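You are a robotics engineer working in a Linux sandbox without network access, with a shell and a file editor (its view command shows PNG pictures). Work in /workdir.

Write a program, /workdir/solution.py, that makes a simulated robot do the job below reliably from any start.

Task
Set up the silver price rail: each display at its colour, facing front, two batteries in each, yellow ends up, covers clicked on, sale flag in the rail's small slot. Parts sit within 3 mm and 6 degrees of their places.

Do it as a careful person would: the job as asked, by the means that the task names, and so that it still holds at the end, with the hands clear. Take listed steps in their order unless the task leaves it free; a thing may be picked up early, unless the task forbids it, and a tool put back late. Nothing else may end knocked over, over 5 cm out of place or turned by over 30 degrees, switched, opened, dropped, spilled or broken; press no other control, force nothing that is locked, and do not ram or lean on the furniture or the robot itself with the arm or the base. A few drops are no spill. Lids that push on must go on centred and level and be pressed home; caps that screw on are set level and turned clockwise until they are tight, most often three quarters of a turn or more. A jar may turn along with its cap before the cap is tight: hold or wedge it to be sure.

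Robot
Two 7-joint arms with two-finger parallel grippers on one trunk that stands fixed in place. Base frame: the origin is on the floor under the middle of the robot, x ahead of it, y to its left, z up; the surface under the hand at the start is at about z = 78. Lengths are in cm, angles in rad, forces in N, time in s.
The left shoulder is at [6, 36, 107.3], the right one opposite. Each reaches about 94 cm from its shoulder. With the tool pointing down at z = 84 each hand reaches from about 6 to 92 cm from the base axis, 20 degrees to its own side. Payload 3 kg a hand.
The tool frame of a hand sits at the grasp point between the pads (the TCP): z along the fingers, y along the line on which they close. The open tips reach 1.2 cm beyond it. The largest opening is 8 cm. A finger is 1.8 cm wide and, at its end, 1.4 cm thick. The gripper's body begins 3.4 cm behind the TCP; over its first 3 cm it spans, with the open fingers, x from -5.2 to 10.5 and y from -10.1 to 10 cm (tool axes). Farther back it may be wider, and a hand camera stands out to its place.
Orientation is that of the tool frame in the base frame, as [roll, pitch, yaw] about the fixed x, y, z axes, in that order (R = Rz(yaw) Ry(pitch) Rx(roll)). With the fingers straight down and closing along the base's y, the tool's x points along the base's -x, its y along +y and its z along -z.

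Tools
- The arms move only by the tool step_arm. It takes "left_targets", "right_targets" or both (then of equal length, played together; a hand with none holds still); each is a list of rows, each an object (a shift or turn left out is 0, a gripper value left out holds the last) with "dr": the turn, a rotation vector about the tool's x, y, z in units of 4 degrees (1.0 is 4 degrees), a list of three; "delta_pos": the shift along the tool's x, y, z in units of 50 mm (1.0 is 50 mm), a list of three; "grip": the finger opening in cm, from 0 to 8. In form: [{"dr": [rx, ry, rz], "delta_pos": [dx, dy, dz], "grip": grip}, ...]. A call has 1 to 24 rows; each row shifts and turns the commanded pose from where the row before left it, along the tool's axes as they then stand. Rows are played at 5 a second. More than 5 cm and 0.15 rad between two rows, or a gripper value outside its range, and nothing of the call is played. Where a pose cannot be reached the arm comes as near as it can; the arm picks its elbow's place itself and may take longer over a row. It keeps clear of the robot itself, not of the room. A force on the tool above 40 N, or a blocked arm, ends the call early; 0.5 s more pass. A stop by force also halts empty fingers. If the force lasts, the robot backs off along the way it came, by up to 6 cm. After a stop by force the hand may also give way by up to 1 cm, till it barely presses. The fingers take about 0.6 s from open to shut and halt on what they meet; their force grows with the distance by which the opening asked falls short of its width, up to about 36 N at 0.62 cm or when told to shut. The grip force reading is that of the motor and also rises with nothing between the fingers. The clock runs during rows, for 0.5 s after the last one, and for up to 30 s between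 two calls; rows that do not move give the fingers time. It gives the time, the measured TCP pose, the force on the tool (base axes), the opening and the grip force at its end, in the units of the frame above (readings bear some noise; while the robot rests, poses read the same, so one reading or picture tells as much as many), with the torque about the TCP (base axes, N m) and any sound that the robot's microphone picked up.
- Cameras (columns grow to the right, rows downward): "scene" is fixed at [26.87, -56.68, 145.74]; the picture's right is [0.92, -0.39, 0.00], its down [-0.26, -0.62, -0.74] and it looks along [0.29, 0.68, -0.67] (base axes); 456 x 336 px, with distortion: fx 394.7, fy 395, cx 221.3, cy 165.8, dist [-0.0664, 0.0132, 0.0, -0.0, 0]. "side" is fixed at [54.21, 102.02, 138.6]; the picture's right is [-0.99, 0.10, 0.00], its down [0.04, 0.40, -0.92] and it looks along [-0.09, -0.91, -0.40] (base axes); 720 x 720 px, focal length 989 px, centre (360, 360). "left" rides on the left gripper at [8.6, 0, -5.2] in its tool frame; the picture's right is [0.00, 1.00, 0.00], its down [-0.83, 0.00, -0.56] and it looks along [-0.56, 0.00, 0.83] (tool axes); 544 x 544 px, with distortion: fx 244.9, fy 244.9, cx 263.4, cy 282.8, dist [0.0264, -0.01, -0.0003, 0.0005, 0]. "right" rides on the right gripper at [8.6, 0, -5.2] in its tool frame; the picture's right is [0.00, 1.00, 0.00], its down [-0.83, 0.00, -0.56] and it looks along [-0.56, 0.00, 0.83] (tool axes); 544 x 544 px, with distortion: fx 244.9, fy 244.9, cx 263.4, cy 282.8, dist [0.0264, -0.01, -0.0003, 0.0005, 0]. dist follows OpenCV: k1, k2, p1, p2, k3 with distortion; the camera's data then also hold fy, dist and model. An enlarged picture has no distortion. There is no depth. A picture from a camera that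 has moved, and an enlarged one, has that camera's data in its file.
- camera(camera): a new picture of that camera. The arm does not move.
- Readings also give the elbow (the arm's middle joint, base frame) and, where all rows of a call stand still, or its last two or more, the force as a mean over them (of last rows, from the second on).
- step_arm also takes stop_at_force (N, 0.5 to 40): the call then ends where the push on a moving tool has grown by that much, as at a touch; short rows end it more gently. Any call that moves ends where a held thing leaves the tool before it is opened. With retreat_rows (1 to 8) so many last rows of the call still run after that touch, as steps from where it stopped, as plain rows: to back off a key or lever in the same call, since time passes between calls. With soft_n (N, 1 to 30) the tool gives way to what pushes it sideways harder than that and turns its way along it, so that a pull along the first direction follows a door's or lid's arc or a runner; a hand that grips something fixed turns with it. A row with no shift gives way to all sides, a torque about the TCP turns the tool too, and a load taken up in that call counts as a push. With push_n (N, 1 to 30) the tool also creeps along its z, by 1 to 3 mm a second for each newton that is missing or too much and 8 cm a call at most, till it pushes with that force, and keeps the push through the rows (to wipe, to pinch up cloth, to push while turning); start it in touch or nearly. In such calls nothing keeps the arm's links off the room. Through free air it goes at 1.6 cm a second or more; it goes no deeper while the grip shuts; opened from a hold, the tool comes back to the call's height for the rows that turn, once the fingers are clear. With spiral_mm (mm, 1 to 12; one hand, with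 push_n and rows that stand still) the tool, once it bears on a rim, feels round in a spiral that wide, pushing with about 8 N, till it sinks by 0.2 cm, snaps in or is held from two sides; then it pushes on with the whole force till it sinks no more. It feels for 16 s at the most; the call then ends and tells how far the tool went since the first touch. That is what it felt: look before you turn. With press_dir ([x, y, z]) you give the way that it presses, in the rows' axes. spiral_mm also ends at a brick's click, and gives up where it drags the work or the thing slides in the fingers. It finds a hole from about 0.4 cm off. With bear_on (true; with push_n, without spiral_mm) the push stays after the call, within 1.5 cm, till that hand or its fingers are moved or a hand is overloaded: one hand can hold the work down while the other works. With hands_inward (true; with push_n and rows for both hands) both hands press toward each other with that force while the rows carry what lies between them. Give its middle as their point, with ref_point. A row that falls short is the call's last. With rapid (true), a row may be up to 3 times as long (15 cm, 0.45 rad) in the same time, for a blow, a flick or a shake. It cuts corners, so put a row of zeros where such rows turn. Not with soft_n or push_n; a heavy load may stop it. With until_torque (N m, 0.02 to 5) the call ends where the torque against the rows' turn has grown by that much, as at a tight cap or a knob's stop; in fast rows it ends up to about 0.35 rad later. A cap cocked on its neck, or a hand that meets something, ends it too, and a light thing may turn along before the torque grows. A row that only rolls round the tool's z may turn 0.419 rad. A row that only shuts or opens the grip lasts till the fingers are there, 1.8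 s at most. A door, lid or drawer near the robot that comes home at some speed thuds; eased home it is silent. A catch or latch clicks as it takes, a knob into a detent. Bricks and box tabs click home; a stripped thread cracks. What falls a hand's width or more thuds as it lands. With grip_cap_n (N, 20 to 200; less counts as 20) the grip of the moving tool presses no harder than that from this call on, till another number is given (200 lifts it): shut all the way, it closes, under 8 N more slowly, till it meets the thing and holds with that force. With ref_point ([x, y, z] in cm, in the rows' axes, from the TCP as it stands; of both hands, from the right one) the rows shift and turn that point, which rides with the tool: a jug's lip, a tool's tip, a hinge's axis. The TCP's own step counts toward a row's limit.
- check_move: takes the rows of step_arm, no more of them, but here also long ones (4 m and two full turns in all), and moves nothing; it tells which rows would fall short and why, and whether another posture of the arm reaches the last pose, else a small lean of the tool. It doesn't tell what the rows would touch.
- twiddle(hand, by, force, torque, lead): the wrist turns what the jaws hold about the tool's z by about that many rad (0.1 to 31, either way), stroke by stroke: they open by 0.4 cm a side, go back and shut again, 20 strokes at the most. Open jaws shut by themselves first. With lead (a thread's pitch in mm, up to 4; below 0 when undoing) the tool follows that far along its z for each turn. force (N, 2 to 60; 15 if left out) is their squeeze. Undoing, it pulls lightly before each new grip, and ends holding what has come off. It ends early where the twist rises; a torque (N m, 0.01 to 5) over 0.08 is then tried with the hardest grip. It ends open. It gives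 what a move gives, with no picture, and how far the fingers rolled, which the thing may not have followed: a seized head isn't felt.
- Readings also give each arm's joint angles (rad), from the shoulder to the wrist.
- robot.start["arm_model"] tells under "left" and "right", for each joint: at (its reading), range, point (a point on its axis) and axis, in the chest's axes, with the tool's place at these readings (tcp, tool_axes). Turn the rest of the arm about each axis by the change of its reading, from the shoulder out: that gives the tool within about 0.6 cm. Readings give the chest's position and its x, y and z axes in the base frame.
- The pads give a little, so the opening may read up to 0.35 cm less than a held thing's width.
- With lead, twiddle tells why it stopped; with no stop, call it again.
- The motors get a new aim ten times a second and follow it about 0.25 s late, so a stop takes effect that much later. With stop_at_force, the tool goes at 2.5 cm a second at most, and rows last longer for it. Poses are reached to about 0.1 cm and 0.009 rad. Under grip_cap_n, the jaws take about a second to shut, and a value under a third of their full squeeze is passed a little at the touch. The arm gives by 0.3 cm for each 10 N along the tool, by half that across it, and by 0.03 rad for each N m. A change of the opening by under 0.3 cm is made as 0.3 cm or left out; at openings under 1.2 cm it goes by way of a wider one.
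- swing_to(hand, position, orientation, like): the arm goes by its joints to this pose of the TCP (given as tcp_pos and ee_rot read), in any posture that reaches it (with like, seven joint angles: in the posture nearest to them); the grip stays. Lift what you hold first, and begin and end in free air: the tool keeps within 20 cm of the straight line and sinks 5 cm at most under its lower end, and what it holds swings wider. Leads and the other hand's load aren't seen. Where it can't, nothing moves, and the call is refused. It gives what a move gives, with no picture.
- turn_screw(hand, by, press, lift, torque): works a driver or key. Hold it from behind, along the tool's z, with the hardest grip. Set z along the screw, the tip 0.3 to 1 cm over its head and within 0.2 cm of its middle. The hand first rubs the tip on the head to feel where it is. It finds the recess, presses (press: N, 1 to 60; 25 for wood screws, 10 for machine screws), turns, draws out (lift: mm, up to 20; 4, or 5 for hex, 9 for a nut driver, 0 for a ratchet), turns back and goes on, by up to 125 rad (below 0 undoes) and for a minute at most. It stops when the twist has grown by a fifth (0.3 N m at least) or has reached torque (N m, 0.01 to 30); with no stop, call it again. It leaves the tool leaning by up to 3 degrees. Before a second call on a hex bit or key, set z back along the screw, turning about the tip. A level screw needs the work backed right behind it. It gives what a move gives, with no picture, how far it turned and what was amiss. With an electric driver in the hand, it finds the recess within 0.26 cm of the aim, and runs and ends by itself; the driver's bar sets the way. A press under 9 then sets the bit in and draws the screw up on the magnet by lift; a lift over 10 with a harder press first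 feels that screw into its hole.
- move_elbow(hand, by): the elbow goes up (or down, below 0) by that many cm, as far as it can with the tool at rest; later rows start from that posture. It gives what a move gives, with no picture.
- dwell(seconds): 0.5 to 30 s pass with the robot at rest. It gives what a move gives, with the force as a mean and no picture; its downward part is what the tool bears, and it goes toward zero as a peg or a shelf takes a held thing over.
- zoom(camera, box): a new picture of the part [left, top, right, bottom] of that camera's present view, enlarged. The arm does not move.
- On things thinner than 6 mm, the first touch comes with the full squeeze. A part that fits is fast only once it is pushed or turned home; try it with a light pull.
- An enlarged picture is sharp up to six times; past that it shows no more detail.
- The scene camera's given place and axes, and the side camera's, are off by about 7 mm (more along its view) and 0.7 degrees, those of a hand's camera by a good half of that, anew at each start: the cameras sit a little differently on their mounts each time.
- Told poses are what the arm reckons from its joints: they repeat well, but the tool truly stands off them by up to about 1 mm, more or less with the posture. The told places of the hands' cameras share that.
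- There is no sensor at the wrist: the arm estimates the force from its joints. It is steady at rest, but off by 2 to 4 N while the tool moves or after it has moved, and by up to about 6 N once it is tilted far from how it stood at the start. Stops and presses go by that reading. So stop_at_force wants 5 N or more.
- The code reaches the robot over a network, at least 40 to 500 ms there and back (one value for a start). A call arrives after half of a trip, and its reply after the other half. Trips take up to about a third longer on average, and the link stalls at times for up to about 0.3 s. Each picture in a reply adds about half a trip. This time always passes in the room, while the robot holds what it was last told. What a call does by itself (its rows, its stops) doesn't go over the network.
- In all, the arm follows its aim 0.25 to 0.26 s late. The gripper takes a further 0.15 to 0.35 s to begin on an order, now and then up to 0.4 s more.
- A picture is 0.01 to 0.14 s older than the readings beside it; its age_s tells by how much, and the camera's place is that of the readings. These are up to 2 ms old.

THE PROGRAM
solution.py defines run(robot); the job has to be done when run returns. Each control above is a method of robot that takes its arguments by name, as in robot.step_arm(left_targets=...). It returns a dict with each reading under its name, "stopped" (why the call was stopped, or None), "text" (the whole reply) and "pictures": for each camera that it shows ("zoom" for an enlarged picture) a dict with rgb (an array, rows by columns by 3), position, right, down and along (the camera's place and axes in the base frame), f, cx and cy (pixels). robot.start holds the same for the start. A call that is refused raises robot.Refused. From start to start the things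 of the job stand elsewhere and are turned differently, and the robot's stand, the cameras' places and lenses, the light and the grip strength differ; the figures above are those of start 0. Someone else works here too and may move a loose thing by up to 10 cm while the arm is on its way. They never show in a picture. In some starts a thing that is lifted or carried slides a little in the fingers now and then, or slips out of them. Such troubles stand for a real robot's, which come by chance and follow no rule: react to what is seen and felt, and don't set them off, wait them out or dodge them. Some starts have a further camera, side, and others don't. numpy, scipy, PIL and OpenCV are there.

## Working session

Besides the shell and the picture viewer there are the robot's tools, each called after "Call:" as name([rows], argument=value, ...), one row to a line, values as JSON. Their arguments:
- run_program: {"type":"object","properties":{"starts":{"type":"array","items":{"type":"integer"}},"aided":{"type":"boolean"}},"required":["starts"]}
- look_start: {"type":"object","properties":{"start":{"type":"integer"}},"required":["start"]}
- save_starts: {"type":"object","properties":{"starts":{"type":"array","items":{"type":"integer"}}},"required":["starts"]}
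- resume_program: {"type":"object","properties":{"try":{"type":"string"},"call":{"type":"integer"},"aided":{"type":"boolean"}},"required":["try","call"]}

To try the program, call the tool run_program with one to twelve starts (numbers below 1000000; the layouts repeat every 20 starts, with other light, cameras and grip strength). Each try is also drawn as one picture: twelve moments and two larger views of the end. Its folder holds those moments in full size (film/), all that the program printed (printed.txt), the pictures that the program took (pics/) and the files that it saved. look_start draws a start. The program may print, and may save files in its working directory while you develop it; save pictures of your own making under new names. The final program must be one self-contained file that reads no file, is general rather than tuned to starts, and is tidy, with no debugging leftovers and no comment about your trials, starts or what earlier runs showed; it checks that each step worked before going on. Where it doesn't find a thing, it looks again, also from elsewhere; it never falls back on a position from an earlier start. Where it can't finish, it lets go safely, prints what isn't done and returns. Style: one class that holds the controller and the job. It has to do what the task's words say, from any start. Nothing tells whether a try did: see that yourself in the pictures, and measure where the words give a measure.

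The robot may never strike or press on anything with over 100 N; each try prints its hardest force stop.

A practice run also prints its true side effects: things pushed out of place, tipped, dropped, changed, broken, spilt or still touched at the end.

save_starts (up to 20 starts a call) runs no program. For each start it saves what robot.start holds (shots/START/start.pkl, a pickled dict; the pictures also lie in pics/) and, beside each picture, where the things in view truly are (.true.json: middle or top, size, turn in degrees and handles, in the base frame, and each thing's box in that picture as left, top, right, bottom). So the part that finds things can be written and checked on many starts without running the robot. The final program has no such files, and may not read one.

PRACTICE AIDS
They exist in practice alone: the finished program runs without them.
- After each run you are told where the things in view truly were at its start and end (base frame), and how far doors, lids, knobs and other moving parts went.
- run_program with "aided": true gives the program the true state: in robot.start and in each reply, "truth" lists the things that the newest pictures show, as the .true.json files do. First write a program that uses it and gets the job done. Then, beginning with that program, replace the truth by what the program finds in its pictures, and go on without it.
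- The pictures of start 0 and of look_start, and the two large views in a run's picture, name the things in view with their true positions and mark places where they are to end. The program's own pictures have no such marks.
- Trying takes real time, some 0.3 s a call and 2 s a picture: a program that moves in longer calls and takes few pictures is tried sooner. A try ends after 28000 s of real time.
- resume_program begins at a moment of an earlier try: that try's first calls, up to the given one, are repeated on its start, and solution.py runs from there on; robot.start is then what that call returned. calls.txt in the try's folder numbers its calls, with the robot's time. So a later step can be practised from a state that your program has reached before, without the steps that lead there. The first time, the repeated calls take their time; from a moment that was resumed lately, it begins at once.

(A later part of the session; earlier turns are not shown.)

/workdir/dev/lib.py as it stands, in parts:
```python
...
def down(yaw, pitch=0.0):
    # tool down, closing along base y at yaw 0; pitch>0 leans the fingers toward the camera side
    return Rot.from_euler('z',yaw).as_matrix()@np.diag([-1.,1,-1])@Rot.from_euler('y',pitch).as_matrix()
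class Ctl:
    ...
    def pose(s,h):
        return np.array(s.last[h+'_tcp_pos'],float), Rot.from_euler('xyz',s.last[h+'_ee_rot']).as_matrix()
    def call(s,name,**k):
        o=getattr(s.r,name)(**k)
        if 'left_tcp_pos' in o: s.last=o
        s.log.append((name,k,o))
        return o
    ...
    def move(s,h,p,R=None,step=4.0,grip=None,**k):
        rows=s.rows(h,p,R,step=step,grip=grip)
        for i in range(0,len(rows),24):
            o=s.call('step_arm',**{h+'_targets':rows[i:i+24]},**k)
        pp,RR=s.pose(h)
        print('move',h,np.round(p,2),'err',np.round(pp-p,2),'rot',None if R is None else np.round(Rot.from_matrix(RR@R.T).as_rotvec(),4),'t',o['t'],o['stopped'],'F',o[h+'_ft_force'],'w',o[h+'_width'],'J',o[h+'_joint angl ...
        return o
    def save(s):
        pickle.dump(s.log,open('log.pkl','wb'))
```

View /tmp/a.png

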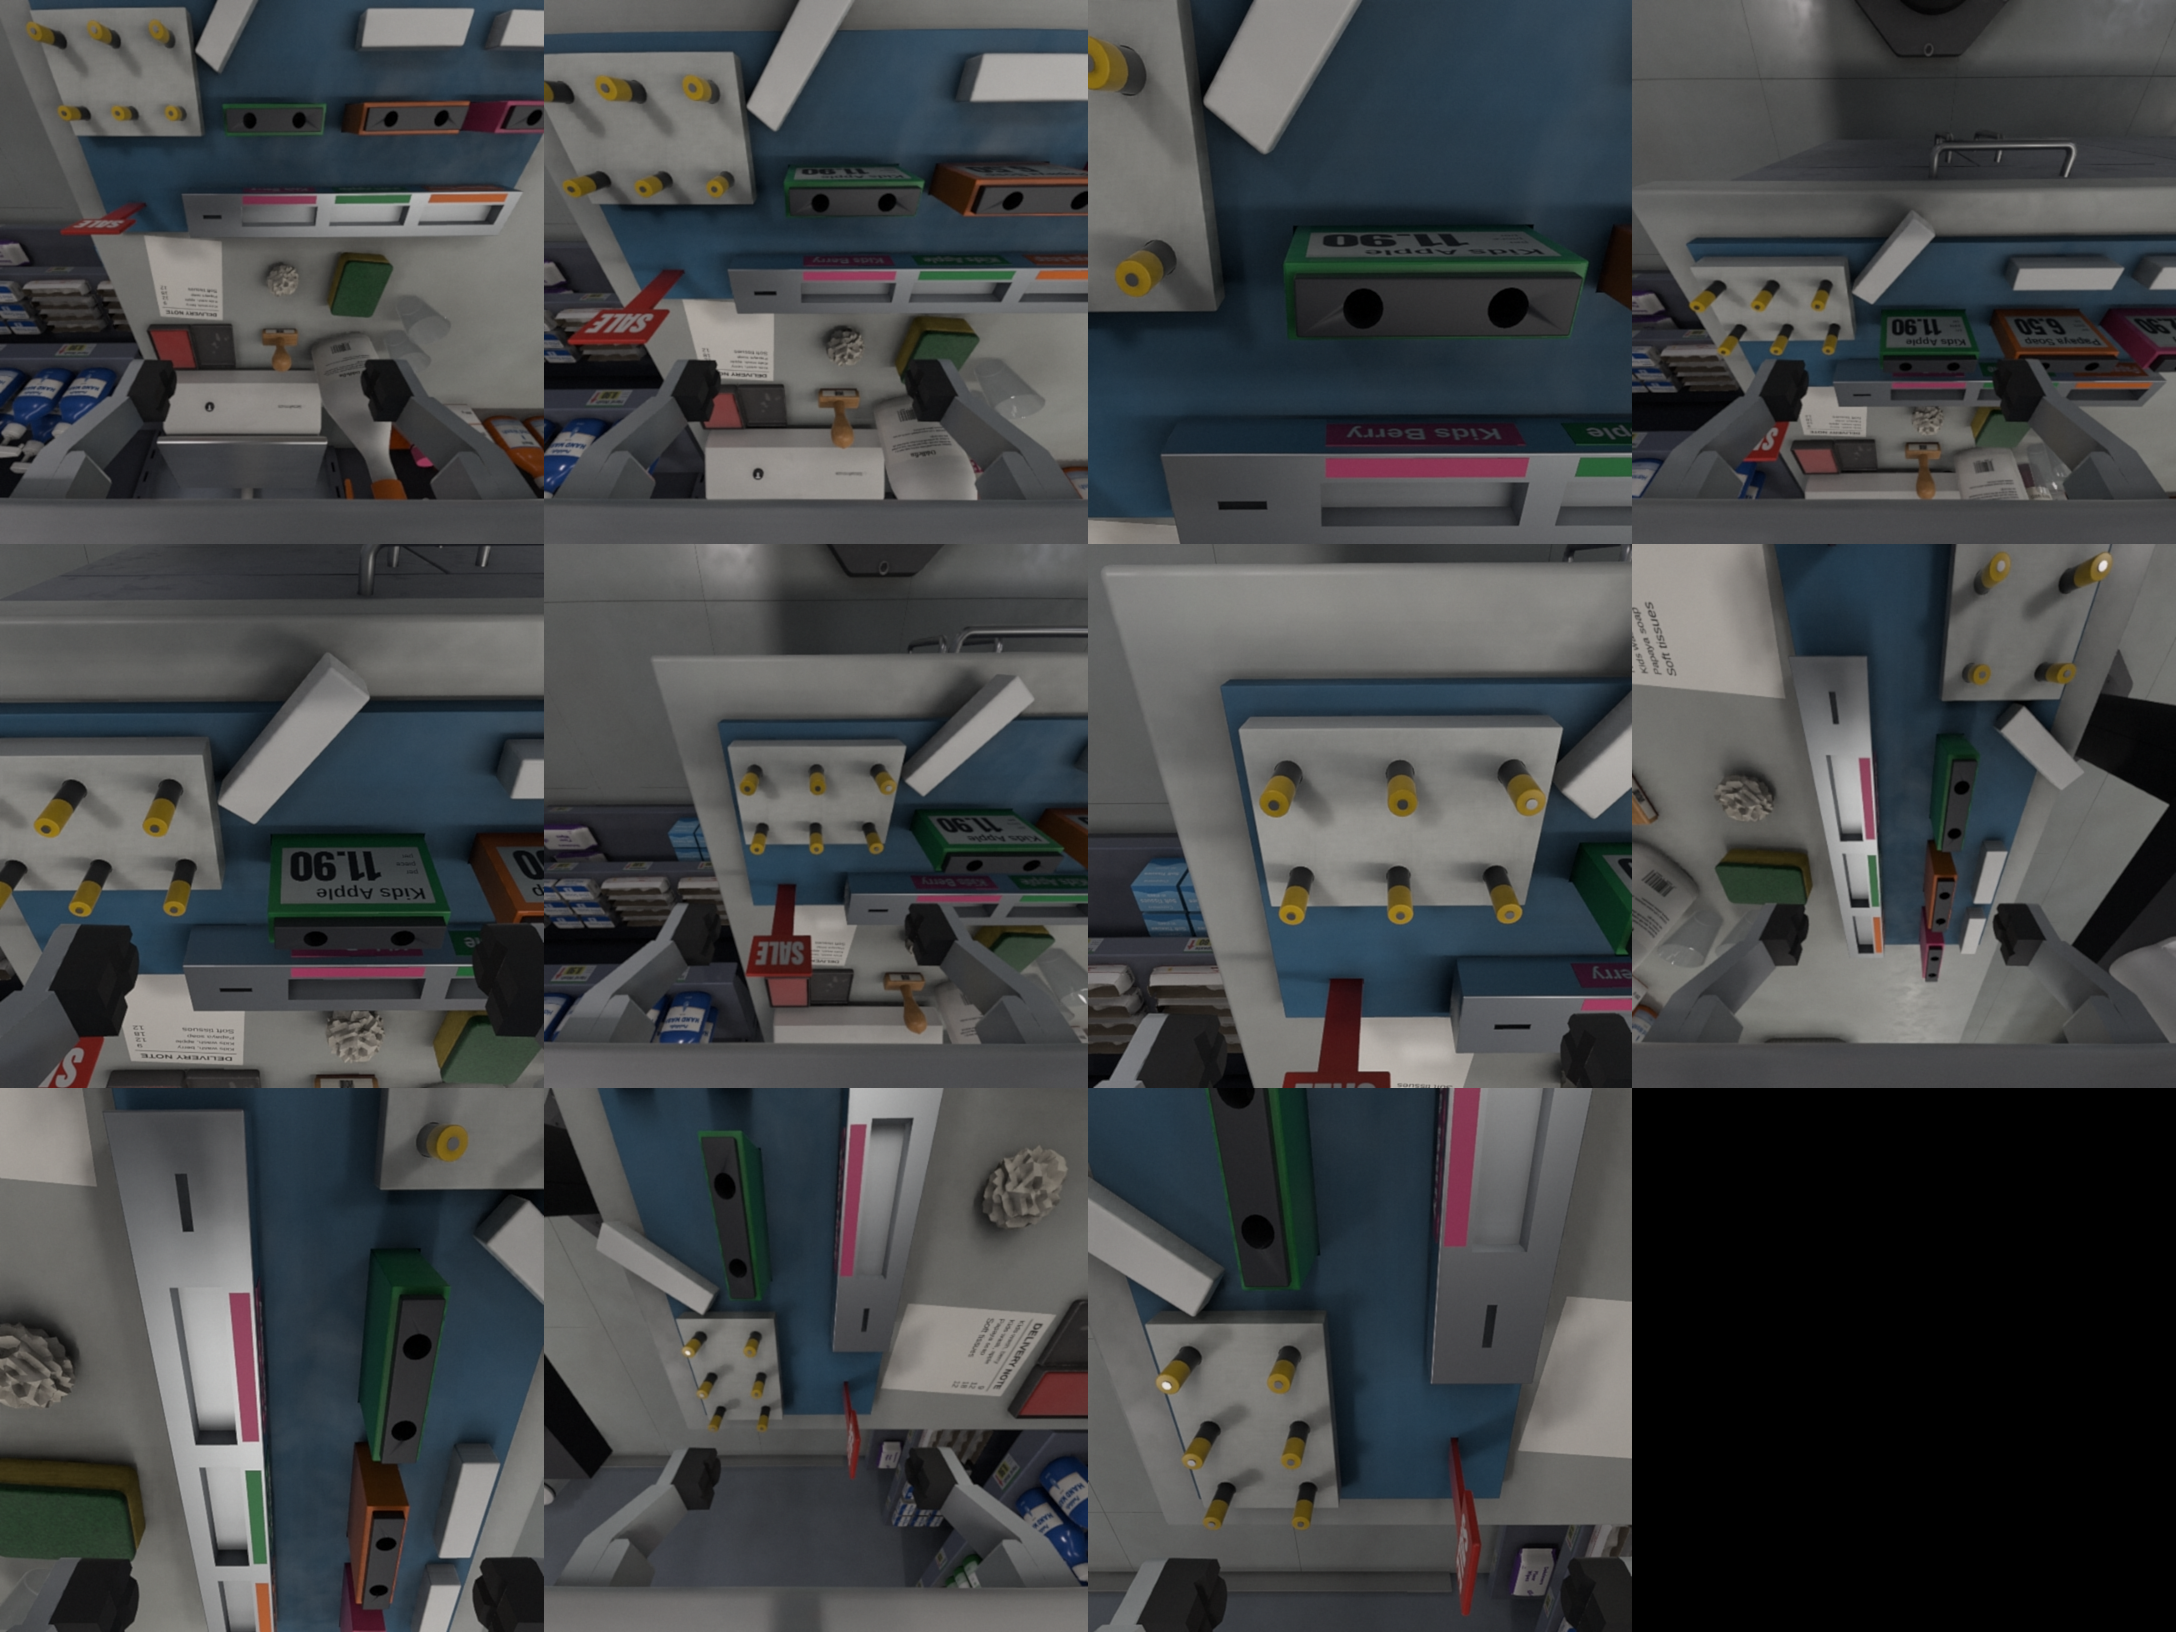

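View /workdir/runs/002_start0/film.png

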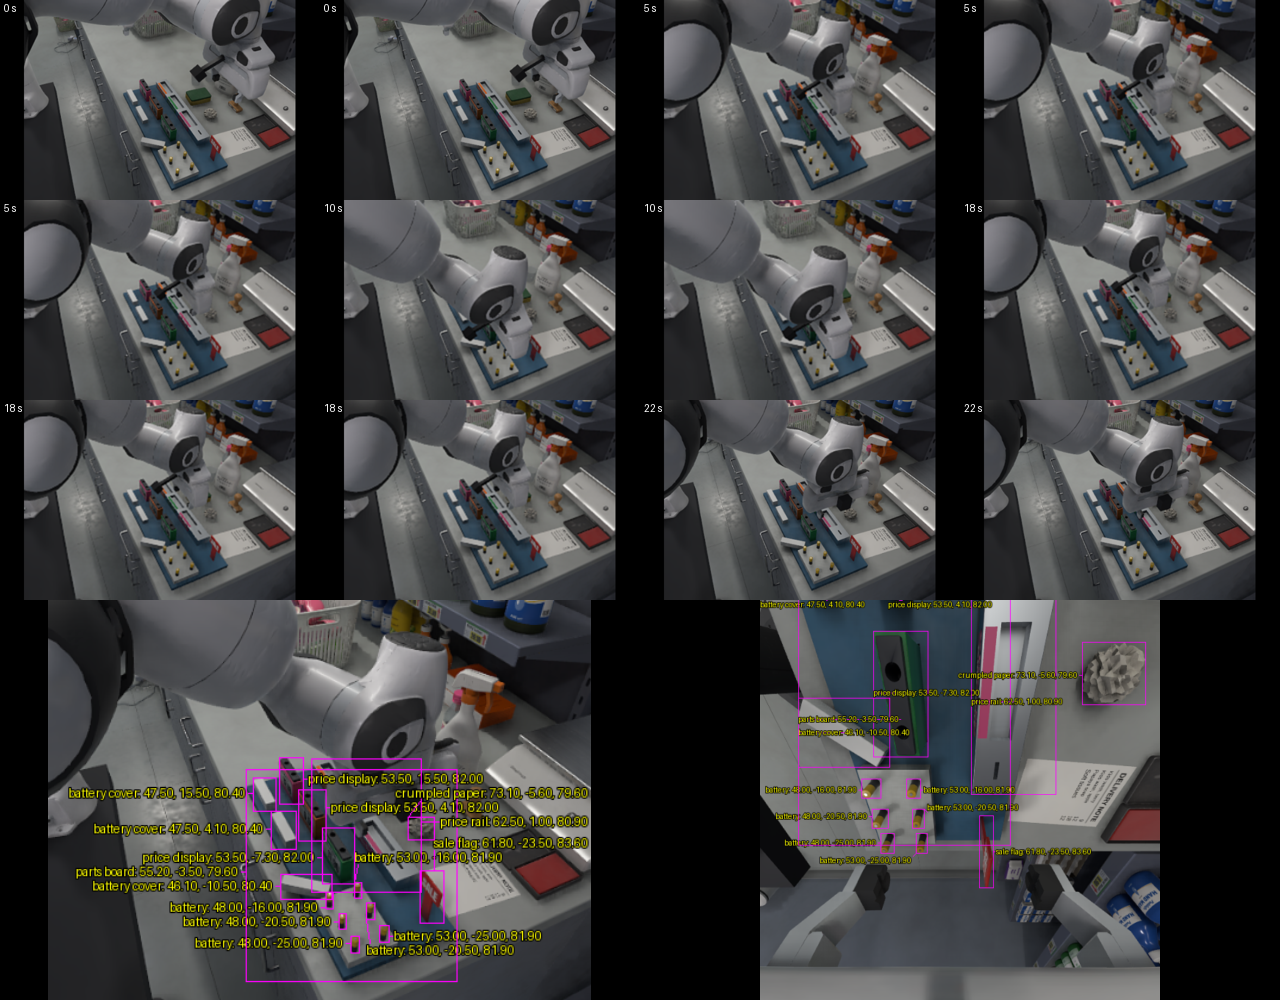

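```bash
cd /workdir; cat >> dev/lib.py <<'E'
    def shot(s,h,pt,span,name=None):
        """zoom on a world point; span in cm"""
        p,R=s.pose(h)
        st=s.r.start['pictures'][h] if h in s.r.start.get('pictures',{}) else {'f':244.9,'cx':263.4,'cy':282.8}
        C=p+R@np.array([8.6,0,-5.2]); ax=np.array([[0,1,0],[-.8271,0,-.562],[-.562,0,.8271]])@R.T
        q=ax@(np.array(pt,float)-C); u=st['cx']+st['f']*q[0]/q[2]; v=st['cy']+st['f']*q[1]/q[2]
        w=float(np.clip(st['f']*span/q[2],91,544))
        l=float(np.clip(u-w/2,0,544-w)); t=float(np.clip(v-w/2,0,544-w))
        return s.call('zoom',camera=h,box=[int(l),int(t),int(l)+int(w),int(t)+int(w)])
E
cat > dev/e1.py <<'E'
def run(robot):
    c=Ctl(robot)
    h='right'
    o=c.move('left',[45,45,112],down(0))
    c.move(h,[62,-12,100],down(0))
    c.move(h,[62,-10,92],down(0))
    c.shot(h,[62.5,-7,82.4],12); c.shot(h,[62.5,-14,82.4],5);c.shot(h,[53.5,-7.3,85.4],10)
    c.move(h,[48,-7,88],down(0))
    c.shot(h,[53.5,-7.3,84],11); c.shot(h,[46,-10.5,81],11); 
    c.move(h,[48,-7,96],down(0))
    c.move(h,[53,-22,96],down(0))
    c.shot(h,[61.8,-23.5,85],14); c.shot(h,[50.5,-20.5,83],14); 
    c.move(h,[62.5,-12,96],down(np.pi/2))
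    c.move(h,[62.5,-7,90],down(np.pi/2))
    c.shot(h,[62.5,-14,82.4],6); c.shot(h,[62.5,-7,82.4],12); c.shot(h,[53.5,-7.3,85.4],11)
    c.move(h,[53.5,-14,92],down(np.pi/2))
    c.shot(h,[53.5,-7.3,84],8); c.shot(h,[53,-16,83],5)
    c.move(h,[58,-8,96],down(0))
    c.move(h,[62,-14,96],down(-np.pi/2))
    c.move(h,[62,-14,90],down(-np.pi/2))
    c.shot(h,[61.8,-23.5,84],12); c.shot(h,[62.5,-7,82.4],12); c.shot(h,[62.5,-14,82.4],6);c.shot(h,[53.5,-7.3,85.4],11)
    p,R=c.pose(h)
    for i in range(3):
        o=c.call('step_arm',right_targets=[{'delta_pos':[0,0,0]}]); print(o['right_tcp_pos'],o['right_ee_rot'],o['right_ft_force'])
    for i in range(3):
        o=c.call('step_arm',right_targets=[{'delta_pos':[0.004,0,0]}]); print(o['right_tcp_pos'],o['right_ee_rot'],o['right_ft_force'])
    for i in range(3):
        o=c.call('step_arm',right_targets=[{'dr':[0.03,0,0]}]); print(o['right_tcp_pos'],o['right_ee_rot'],o['right_ft_force'])
    print(o['truth'][:2] if isinstance(o['truth'],list) else o['truth'])
    c.save()
E
cat dev/lib.py dev/e1.py > solution.py
cat > dev/mont.py <<'E'
import cv2,glob,numpy as np,sys
def mont(ims,out,n=4,sz=None):
    ims=[cv2.resize(i,(sz,int(sz*i.shape[0]/i.shape[1])),interpolation=cv2.INTER_AREA) if sz else i for i in ims]
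    H=max(i.shape[0] for i in ims);W=max(i.shape[1] for i in ims)
    ims=[cv2.copyMakeBorder(i,0,H-i.shape[0],0,W-i.shape[1],0) for i in ims]
    while len(ims)%n: ims.append(ims[0]*0)
    cv2.imwrite(out,np.vstack([np.hstack(ims[i:i+n]) for i in range(0,len(ims),n)]))
if __name__=='__main__':
    n=int(sys.argv[1]); sz=int(sys.argv[2]); ims=[]
    for f in sys.argv[3:]:
        i=cv2.imread(f); cv2.putText(i,f.split('/')[-1][:-4],(5,20),0,0.7,(0,255,255),2); ims.append(i)
    mont(ims,'/tmp/a.png',n,sz)
E
```

```text
(no output)
```

Call:
run_program(starts=[0], aided=true)

```text
start 0: the program ran to its end; ended at 40 s after 37 calls; force stops 0; side effects: none; picture: runs/003_start0/film.png
truly, at the start (base frame, cm): price display middle [53.5, 4.1, 82.0], turned -90.0 degrees; battery middle [53.0, -16.0, 81.9], turned -90.0 degrees; battery middle [53.0, -20.5, 81.9], turned -90.0 degrees; price display middle [53.5, -7.3, 82.0], turned -90.0 degrees; battery middle [53.0, -25.0, 81.9], turned -90.0 degrees; battery middle [48.0, -16.0, 81.9], turned -90.0 degrees; price display middle [53.5, 15.5, 82.0], turned -90.0 degrees; battery middle [48.0, -20.5, 81.9], turned -90.0 degrees; battery middle [48.0, -25.0, 81.9], turned -90.0 degrees; sale flag middle [61.8, -23.5, 83.6], turned -90.0 degrees; battery cover middle [47.5, 4.1, 80.4], turned -90.0 degrees; battery cover middle [46.1, -10.5, 80.4], turned 142.0 degrees; battery cover middle [47.5, 15.5, 80.4], turned -90.0 degrees; delivery note middle [74.4, -20.0, 78.0], turned -95.0 degrees; parts board middle [55.2, -3.5, 79.6], turned -90.0 degrees; crumpled paper middle [73.1, -5.6, 79.6]
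truly, at the end (base frame, cm): price display middle [53.5, 4.1, 82.0], turned -90.0 degrees; battery middle [53.0, -16.0, 81.9], turned -90.0 degrees; battery middle [53.0, -20.5, 81.9], turned -90.0 degrees; price display middle [53.5, -7.3, 82.0], turned -90.0 degrees; battery middle [53.0, -25.0, 81.9], turned -90.0 degrees; battery middle [48.0, -16.0, 81.9], turned -90.0 degrees; price display middle [53.5, 15.5, 82.0], turned -90.0 degrees; battery middle [48.0, -20.5, 81.9], turned -90.0 degrees; battery middle [48.0, -25.0, 81.9], turned -90.0 degrees; sale flag middle [61.8, -23.5, 83.6], turned -90.0 degrees; battery cover middle [47.5, 4.1, 80.4], turned -90.0 degrees; battery cover middle [46.1, -10.5, 80.4], turned 142.0 degrees; battery cover middle [47.5, 15.5, 80.4], turned -90.0 degrees; parts board middle [55.2, -3.5, 79.6], turned -90.0 degrees; price rail middle [62.5, 1.0, 80.9], turned -90.0 degrees; crumpled paper middle [73.1, -5.6, 79.6]
0.01  0.02 -0.01] rot [0.0006 0.     0.0004] t 4.9 None F [0.4, -0.7, 1.1] w 8.0 J [0.295, 0.393, 0.148, 1.95, -0.08, 0.805, 0.489] []
move right [48 -7 88] err [-0.03 -0.08 -0.02] rot [ 0.0004 -0.004  -0.0016] t 7.7 None F [0.0, 1.1, 0.7] w 8.0 J [0.393, 0.209, 0.204, 2.368, -0.082, 0.567, 0.665] []
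move right [48 -7 96] err [ 0.12  0.13 -0.07] rot [0.0006 0.     0.0006] t 9.9 None F [0.1, 2.7, -0.2] w 8.0 J [0.382, 0.049, 0.225, 2.325, -0.016, 0.77, 0.618] []
move right [ 53 -22  96] err [-0.05  0.06 -0.01] rot [-0.0036  0.003   0.0016] t 12.2 None F [-1.6, 1.0, 0.2] w 8.0 J [0.218, -0.01, 0.073, 2.395, -0.002, 0.763, 0.291] []
move right [ 62.5 -12.   96. ] err [ 0.06 -0.09  0.06] rot [ 0.      0.0036 -0.0022] t 17.0 None F [-3.0, 2.2, 0.9] w 8.0 J [0.192, 0.326, 0.222, 1.937, -0.089, 0.89, -1.11] []
move right [62.5 -7.  90. ] err [ 0.02 -0.05  0.02] rot [-0.     -0.0016 -0.0032] t 18.1 None F [0.8, 1.0, 2.1] w 8.0 J [0.267, 0.476, 0.222, 1.881, -0.143, 0.796, -1.0] []
move right [ 53.5 -14.   92. ] err [-0.05 -0.03 -0.09] rot [ 0.002  -0.0016  0.0068] t 20.8 None F [-0.3, 3.0, 1.6] w 8.0 J [0.182, 0.155, 0.251, 2.313, -0.059, 0.677, -1.103] []
move right [58 -8 96] err [0.06 0.02 0.03] rot [ 0.0006  0.004  -0.0036] t 25.0 None F [-1.0, -0.3, 1.2] w 8.0 J [0.379, 0.258, 0.12, 2.032, -0.038, 0.857, 0.524] []
move right [ 62 -14  96] err [-0.01  0.04  0.  ] rot [ 0.002  -0.0004 -0.0058] t 28.1 None F [-0.7, 0.4, 1.4] w 8.0 J [0.466, 0.286, -0.096, 1.991, 0.037, 0.866, 1.925] []
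move right [ 62 -14  90] err [ 0.06 -0.1   0.04] rot [-0.005  -0.0006  0.0072] t 29.3 None F [-0.2, 0.9, 2.0] w 8.0 J [0.463, 0.386, -0.093, 2.018, 0.044, 0.744, 1.908] []
[62.05, -14.09, 90.03] [3.141, 0.005, 1.578] [-0.5, 0.8, 1.9]
[62.05, -14.09, 90.03] [3.141, 0.005, 1.578] [-0.5, 0.8, 1.7]
[62.05, -14.09, 90.03] [-3.14, 0.005, 1.578] [-0.5, 0.9, 1.9]
[62.05, -14.09, 90.03] [-3.14, 0.005, 1.578] [-0.5, 0.9, 1.8]
[62.05, -14.09, 90.03] [-3.14, 0.005, 1.578] [-0.5, 0.8, 1.8]
[62.12, -14.01, 90.04] [3.141, 0.005, 1.578] [-0.7, 0.7, 1.0]
[62.12, -14.02, 90.03] [-3.14, 0.005, 1.578] [-0.6, 0.7, 1.0]
[62.12, -14.02, 90.03] [3.141, 0.005, 1.578] [-0.8, 0.6, 1.3]
[62.12, -14.02, 90.03] [-3.14, 0.005, 1.578] [-0.6, 0.6, 1.1]
[{'name': 'price display', 'centre': [53.5, 4.1, 82.0], 'size': [8.4, 2.2, 6.8], 'yaw': -90.0, 'tilt': 0, 'foot_top_z': [78.6, 85.4]}, {'name': 'battery', 'centre': [53.0, -16.0, 81.9], 'size': [1.0, 1.0, 4.4], 'yaw': -90.0, 'tilt': 0, 'foot_top_z': [79.7, 84.1]}]
```

```bash
cd /workdir; python3 dev/mont.py 4 500 runs/003_start0/pics/*zoom.png
```

```text
(no output)
```

View /tmp/a.png

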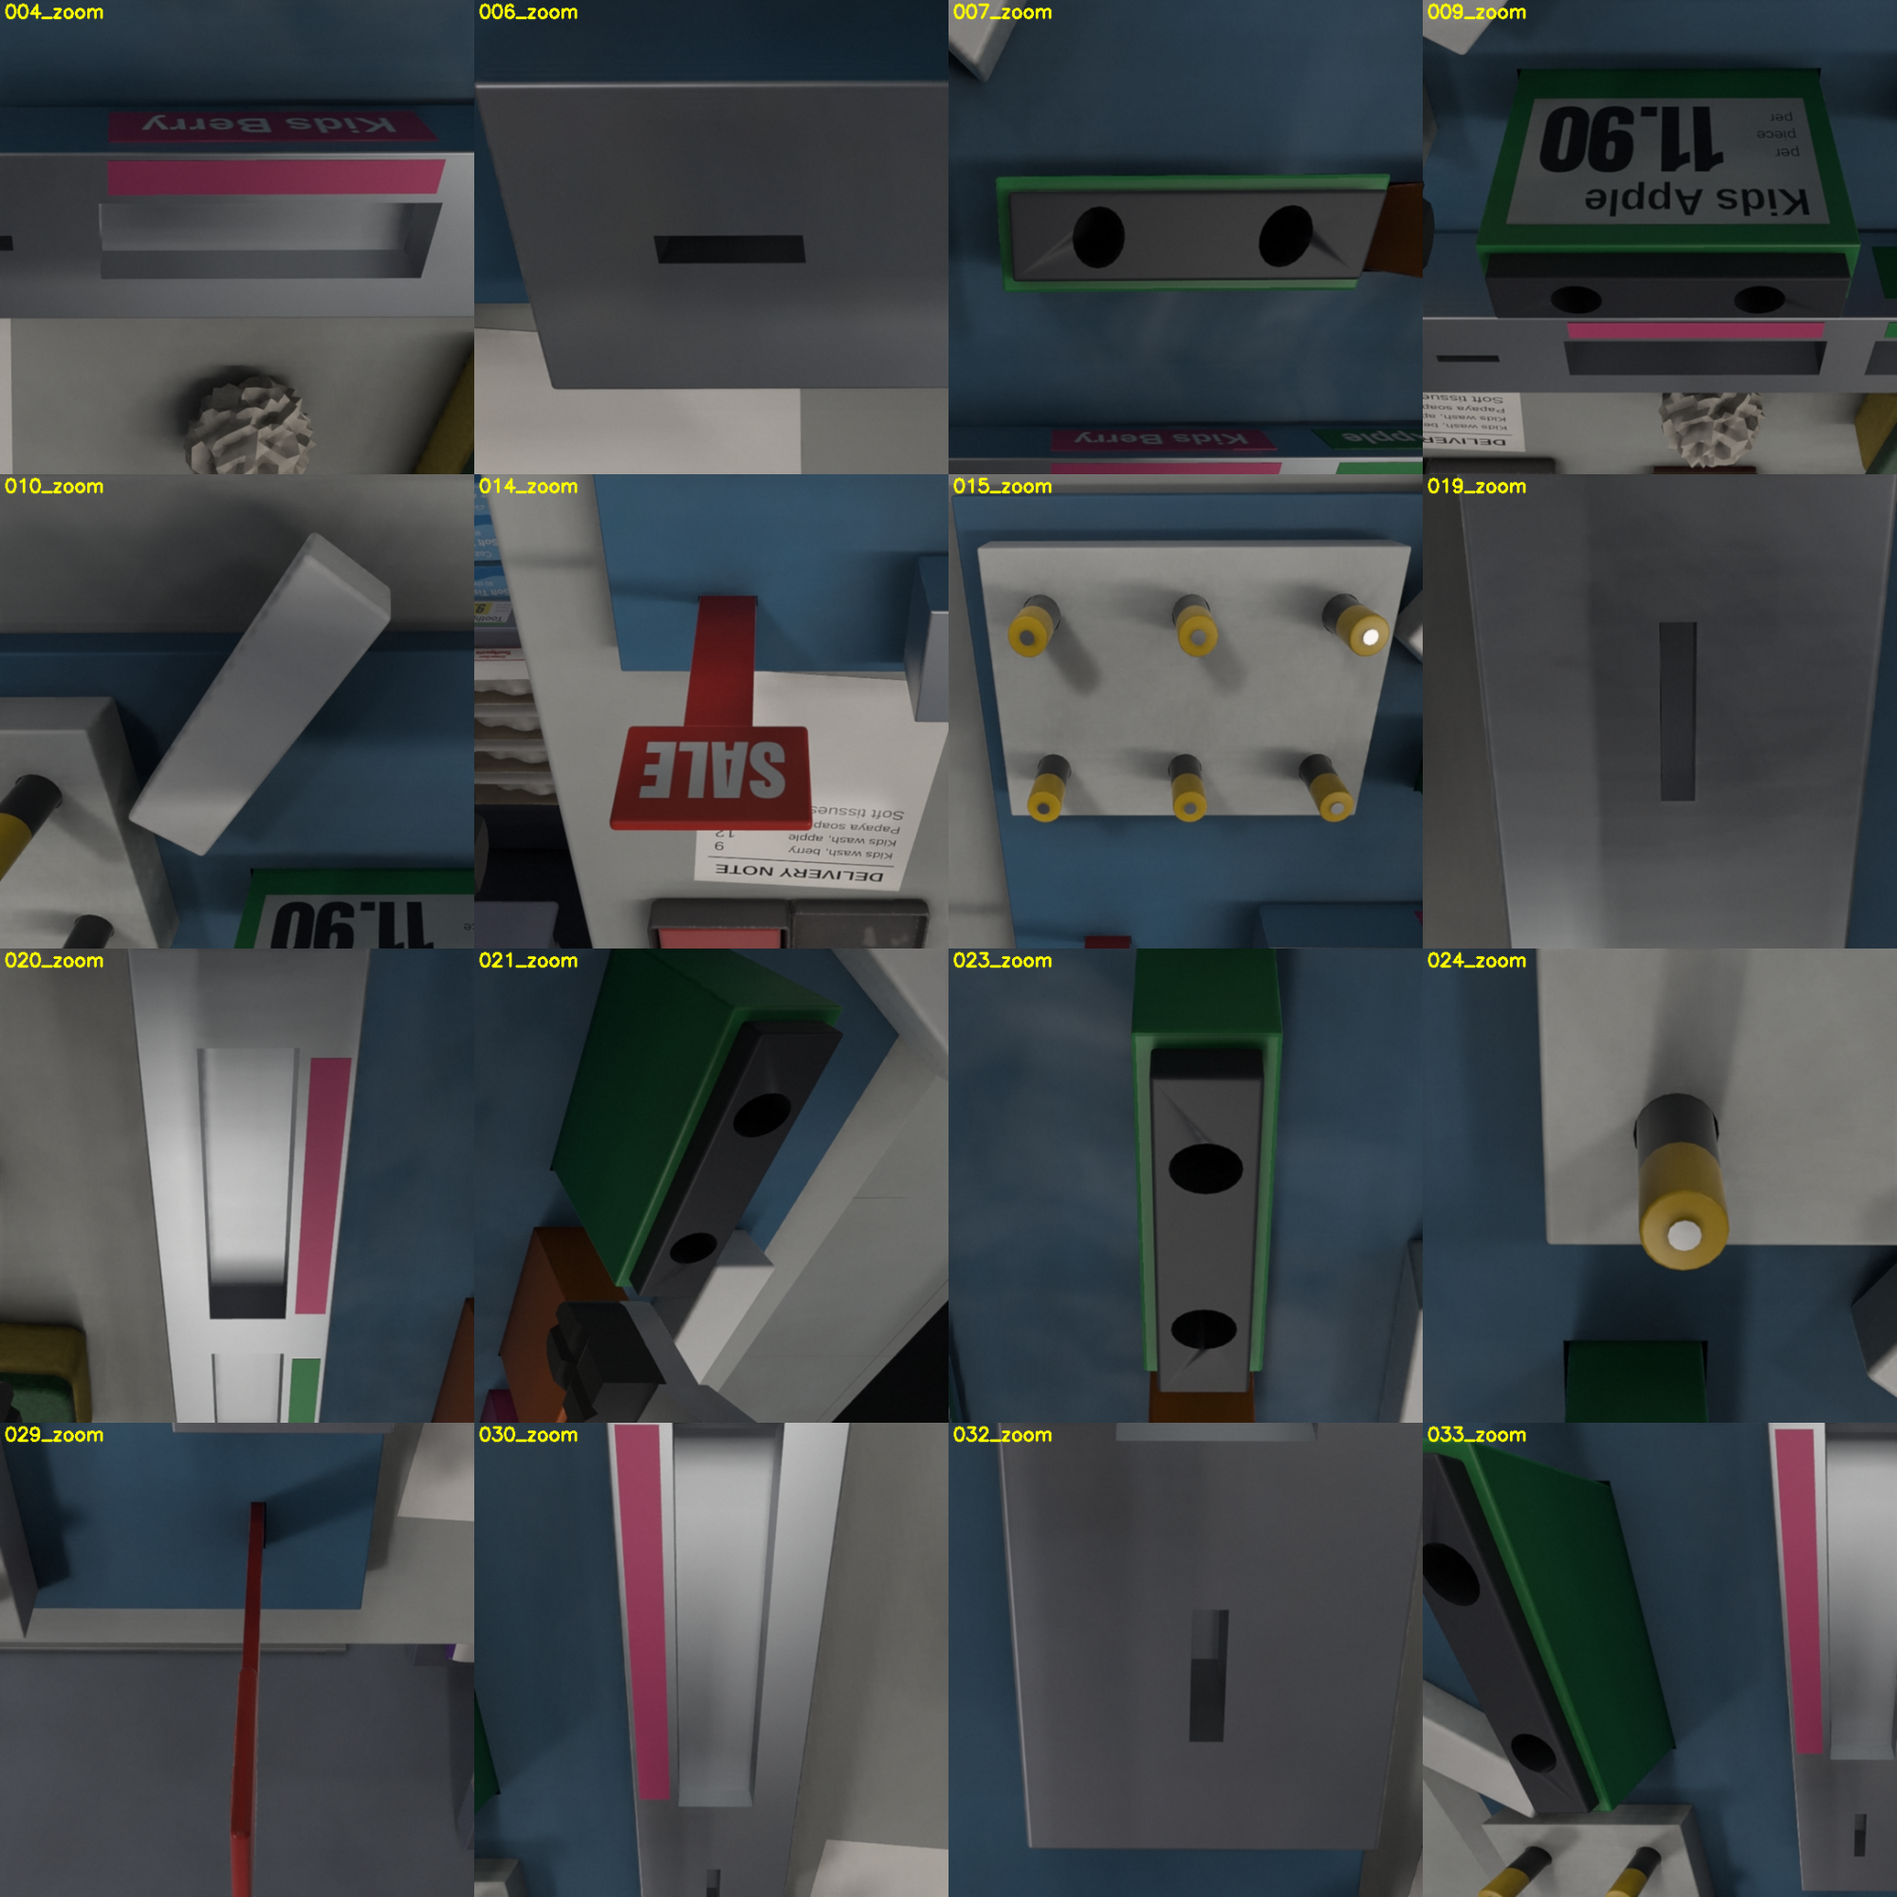

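```bash
cd /workdir; cat > dev/vis.py <<'E'
import numpy as np, cv2, pickle
from scipy.spatial.transform import Rotation as Rot
def load(run):
    L=pickle.load(open(run+'/log.pkl','rb')); out=[]; last=None
    for n,k,o in L:
        if 'left_tcp_pos' in o: last=o
        if n in('zoom','camera'):
            p=dict(list(o['pictures'].values())[0]); p['hand']=k['camera']; p['st']=last; out.append(p)
    return out
def axes(p):
    A=np.array([p['right'],p['down'],p['along']],float); u,s,v=np.linalg.svd(A); return u@v
def proj(p,X,c=np.zeros(6)):
    q=(np.asarray(X,float)-p['position'])@axes(p).T
    q=(q-c[:3])@Rot.from_rotvec(c[3:6]).as_matrix()
    x=q[...,0]/q[...,2];y=q[...,1]/q[...,2]
    if 'dist' in p:
        k1,k2,p1,p2,k3=p['dist'];r=x*x+y*y;g=1+r*(k1+r*(k2+r*k3))
        x,y=x*g+2*p1*x*y+p2*(r+2*x*x),y*g+p1*(r+2*y*y)+2*p2*x*y
    return np.stack([p['f']*x+p['cx'],p.get('fy',p['f'])*y+p['cy']],-1)
def ortho(p,x0,x1,y0,y1,z,res,c=np.zeros(6)):
    xs=np.arange(x0,x1,res);ys=np.arange(y0,y1,res)
    X=np.stack(np.broadcast_arrays(xs[:,None],ys[None,:],z),-1)
    uv=proj(p,X,c).astype(np.float32)-0.5
    return cv2.remap(p['rgb'],uv[...,0],uv[...,1],cv2.INTER_LINEAR)
def grid(im,x0,y0,res,step=1):
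    im=im.copy()
    for x in np.arange(np.ceil(x0),x0+im.shape[0]*res,step):
        r=int(round((x-x0)/res)); im[r:r+1,::3]=255; cv2.putText(im,'%g'%x,(2,r-2),0,0.4,(255,255,0),1)
    for y in np.arange(np.ceil(y0),y0+im.shape[1]*res,step):
        r=int(round((y-y0)/res)); im[::3,r:r+1]=255; cv2.putText(im,'%g'%y,(r+2,12),0,0.4,(255,255,0),1)
    return im
E
cd dev; python3 - <<'E'
from vis import *
P=load('../runs/002_start0'); Q=load('../runs/003_start0')
a=grid(ortho(P[0],59,66,-18,20,82.4,0.025),59,-18,0.025)
b=grid(ortho(P[1],59,66,-18,20,82.4,0.025),59,-18,0.025)
c=grid(ortho(P[7],59,66,-18,20,82.4,0.025),59,-18,0.025)
d=grid(ortho(P[1],46,56,-27,11,85.4,0.025),46,-27,0.025)
cv2.imwrite('/tmp/a.png',np.vstack([a,b,c,d])[...,::-1])
E
```

```text
(no output)
```

View /tmp/a.png

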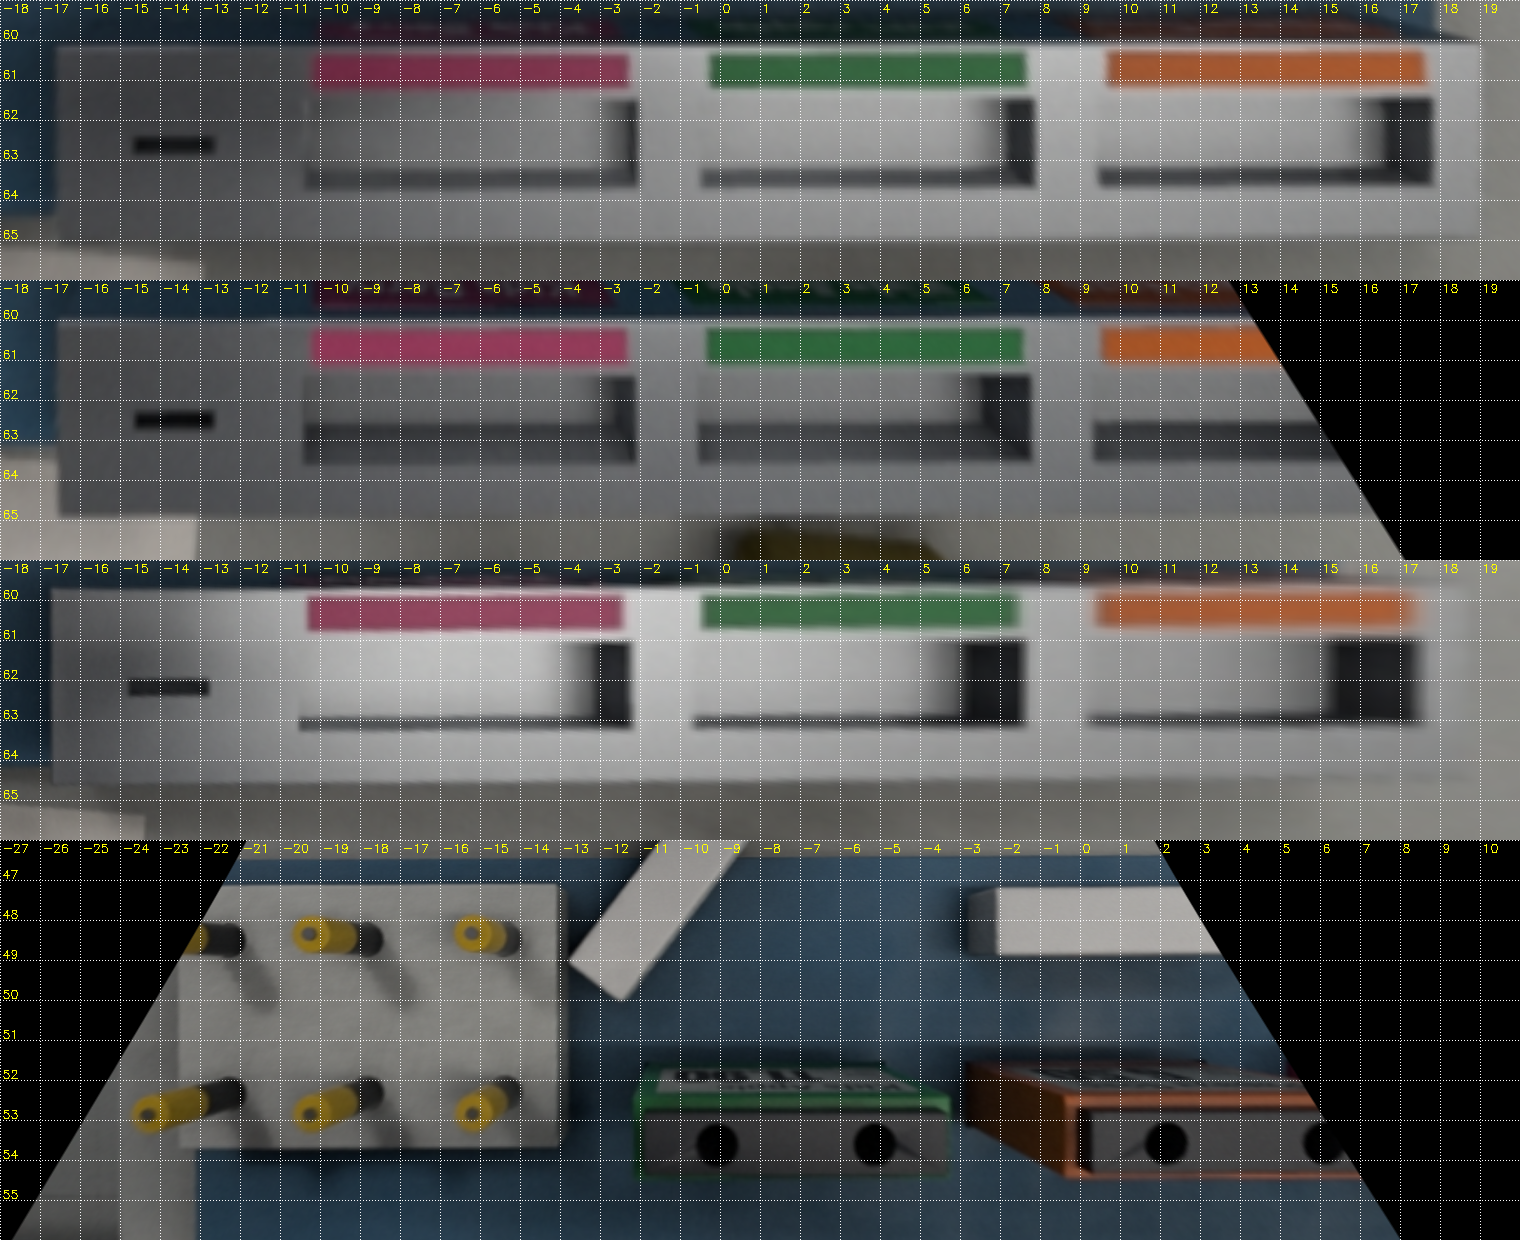

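```bash
cd /workdir/dev; cat >> vis.py <<'E'
def seg(a,b,n,m=0.12):
    a=np.array(a,float);b=np.array(b,float);t=np.linspace(m,1-m,n)[:,None]
    return np.hstack([a+t*(b-a),np.tile((b-a)/np.linalg.norm(b-a),(n,1))])
def rect(cx,cy,z,w,l,nw=4,nl=10,sides='0123'):
    c=[(cx-w/2,cy-l/2,z),(cx+w/2,cy-l/2,z),(cx+w/2,cy+l/2,z),(cx-w/2,cy+l/2,z)]
    return np.vstack([seg(c[i],c[(i+1)%4],nl if i%2 else nw) for i in range(4) if str(i) in sides])
def circ(cx,cy,z,d,n=16):
    a=np.arange(n)*2*np.pi/n
    return np.c_[cx+d/2*np.cos(a),cy+d/2*np.sin(a),np.full(n,z),-np.sin(a),np.cos(a),0*a]
def measure(p,E,c,rad_cm):
    uv=proj(p,E[:,:3],c);t=proj(p,E[:,:3]+0.01*E[:,3:6],c)-uv
    t/=np.linalg.norm(t,axis=1,keepdims=True);n=np.c_[-t[:,1],t[:,0]]
    d=(E[:,:3]-p['position'])@axes(p)[2]
    R=np.clip(rad_cm*p['f']/np.maximum(d,1),2,30)
    s=np.arange(-32,32.1,0.5)
    if 'lin' not in p: p['lin']=cv2.GaussianBlur((p['rgb']/255.).astype(np.float32)**2.2,(0,0),0.8)
    prof=0
    for k in(-2,-1,0,1,2):
        q=(uv[:,None]+s[None,:,None]*n[:,None]+k*t[:,None]-0.5).astype(np.float32)
        prof=prof+cv2.remap(p['lin'],q[...,0],q[...,1],cv2.INTER_LINEAR,borderMode=cv2.BORDER_REPLICATE)/5
    g=np.linalg.norm(prof[:,2:]-prof[:,:-2],axis=2);s=s[1:-1]
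    gm=np.where(abs(s)[None]<=R[:,None],g,0);i=np.clip(gm.argmax(1),1,len(s)-2);r=np.arange(len(i))
    a,b,cc=g[r,i-1],g[r,i],g[r,i+1]
    off=s[i]+0.25*(a-cc)/np.minimum(a-2*b+cc,-1e-9)
    ok=(b>=a)&(b>=cc)&(b>0.04*np.linalg.norm(prof[r,i],axis=1))&(d>3)&(uv>6).all(1)&(uv<538).all(1)
    return uv+off[:,None]*n,n,ok,d/p['f']
E
cat > fit1.py <<'E'
from vis import *
from mont import mont
from scipy.optimize import least_squares
P=load('../runs/002_start0')+load('../runs/003_start0')
par=dict(mx=60.7,mw=.9,ml=8,my=3.5,pitch=10,pw=2.3,pl=8.5,px=62.5,py=3.5,sx=62.5,sy=-14,sw=.4,sl=2.1,bd=1.15,bs=4,nw=1.75,nl=7.9,dx=53.5,dy=-7.3,dz=85.4,sh=84.7,rw=5,
 kx=50.5,ky=-20.5,kw=8.6,kl=12.2,kz=81.2,tz=84.1,td=1.05,btx=53,bty=-16)
names=list(par)
def model(v):
    q=dict(zip(names,v)); globals().update(q); E=[]
    for k in(-1,0,1):
        E+=[rect(mx,my+k*pitch,82.4,mw,ml,3),rect(px,py+k*pitch,82.4,pw,pl)]
    E+=[rect(sx,sy,82.4,sw,sl,2,6),rect(62.5,1,82.4,rw,36,6,20,'01')]
    E+=[circ(dx,dy-bs/2,dz,bd),circ(dx,dy+bs/2,dz,bd),rect(dx,dy,dz,nw,nl),rect(dx,dy,sh,2.2,8.4)]
    E+=[rect(kx,ky,kz,kw,kl,8)]
    return np.vstack(E)
v=np.array(list(par.values()),float); c=np.array([-0.3,0,0.3,0,0,0.]); 
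dp=np.zeros((len(P),3))
for it,rad in enumerate([0.4,0.4,0.3,0.2,0.12,0.1,0.07,0.05,0.05]):
    E=model(v); M=[measure(p,E-np.r_[dp[i],0,0,0],c,rad) for i,p in enumerate(P)]
    v0=np.array(list(par.values()),float)
    def res(x):
        E=model(x[6:6+len(v)]); d=x[6+len(v):].reshape(-1,3)
        r=[(((proj(p,E[ok,:3]-d[i],x[:6])-m[ok])*n[ok]).sum(1)*sc[ok])/max(rad/5,0.012) for i,(p,(m,n,ok,sc)) in enumerate(zip(P,M))]
        r=np.concatenate(r); r=np.sign(r)*np.sqrt(np.log1p(r*r))
        return np.r_[r,(x[6:6+len(v)]-v0)/(0.003 if it<3 else 0.3),d.ravel()/(0.001 if it<3 else 0.01)]
    x=least_squares(res,np.r_[c,v,dp.ravel()],max_nfev=12).x
    c=x[:6];v=x[6:6+len(v)];dp=x[6+len(v):].reshape(-1,3)
    print(rad,np.round(c,4))
print({k:round(float(a),3) for k,a in zip(names,v)}); print(np.round(dp,3).tolist())
ims=[]
for i,p in enumerate(P):
    im=p['rgb'][...,::-1].copy(); E=model(v)
    for u in proj(p,E[:,:3]-dp[i],c):
        if 0<u[0]<544 and 0<u[1]<544: cv2.circle(im,(int((u[0]-.5)*8),int((u[1]-.5)*8)),10,(0,255,255),-1,cv2.LINE_AA,3)
    ims.append(im)
mont([ims[i] for i in (1,6,11,13,14,19,20,21,27)if i<len(ims)],'/tmp/a.png',3)
E
time python3 fit1.py
```

```text
0.4 [-0.1189 -0.0362 -0.262  -0.002  -0.0081  0.0041]
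0.4 [-0.1423 -0.0519 -0.3478 -0.0025 -0.0069  0.0039]
0.3 [-0.1444 -0.0596 -0.3521 -0.0027 -0.0067  0.0037]
0.2 [-1.520e-01 -2.610e-02 -3.965e-01 -2.000e-04 -5.700e-03  2.900e-03]
0.12 [-1.597e-01 -3.160e-02 -3.975e-01 -3.000e-04 -5.300e-03  2.700e-03]
0.1 [-0.1643 -0.0351 -0.3977 -0.0005 -0.0051  0.0028]
0.07 [-0.1664 -0.0373 -0.397  -0.0006 -0.005   0.0027]
0.05 [-0.1675 -0.0382 -0.3962 -0.0006 -0.0049  0.0027]
0.05 [-0.1668 -0.0371 -0.3963 -0.0006 -0.005   0.0027]
{'mx': 60.545, 'mw': 1.093, 'ml': 8.051, 'my': 3.545, 'pitch': 10.027, 'pw': 2.537, 'pl': 8.503, 'px': 62.361, 'py': 3.537, 'sx': 62.485, 'sy': -14.013, 'sw': 0.462, 'sl': 2.067, 'bd': 1.119, 'bs': 4.01, 'nw': 1.623, 'nl': 7.754, 'dx': 53.457, 'dy': -7.286, 'dz': 85.421, 'sh': 84.806, 'rw': 4.84, 'kx': 50.438, 'ky': -20.51, 'kw': 8.584, 'kl': 12.387, 'kz': 81.189, 'tz': 84.1, 'td': 1.05, 'btx': 53.0, 'bty': -16.0}
[[0.004, 0.009, 0.006], [-0.0, -0.001, 0.001], [-0.004, 0.001, 0.017], [-0.008, -0.014, 0.042], [-0.002, -0.037, -0.003], [0.003, -0.033, -0.014], [0.009, -0.029, -0.014], [0.017, -0.015, -0.021], [0.018, -0.003, -0.004], [0.012, -0.018, 0.01], [0.008, -0.016, 0.007], [-0.005, 0.005, -0.003], [0.001, 0.007, -0.002], [-0.002, 0.001, -0.008], [-0.009, 0.012, -0.012], [0.002, 0.005, -0.002], [-0.0, -0.007, -0.002], [-0.009, -0.024, -0.002], [-0.021, 0.001, -0.001], [-0.015, 0.0, -0.016], [-0.007, -0.005, -0.004], [-0.022, -0.008, 0.005], [-0.012, -0.004, -0.003], [0.002, -0.017, 0.014], [0.017, -0.0, -0.002], [0.01, -0.001, 0.006], [0.013, -0.0, 0.002]]
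real	0m51.736s
user	0m58.355s
sys	0m0.458s
```

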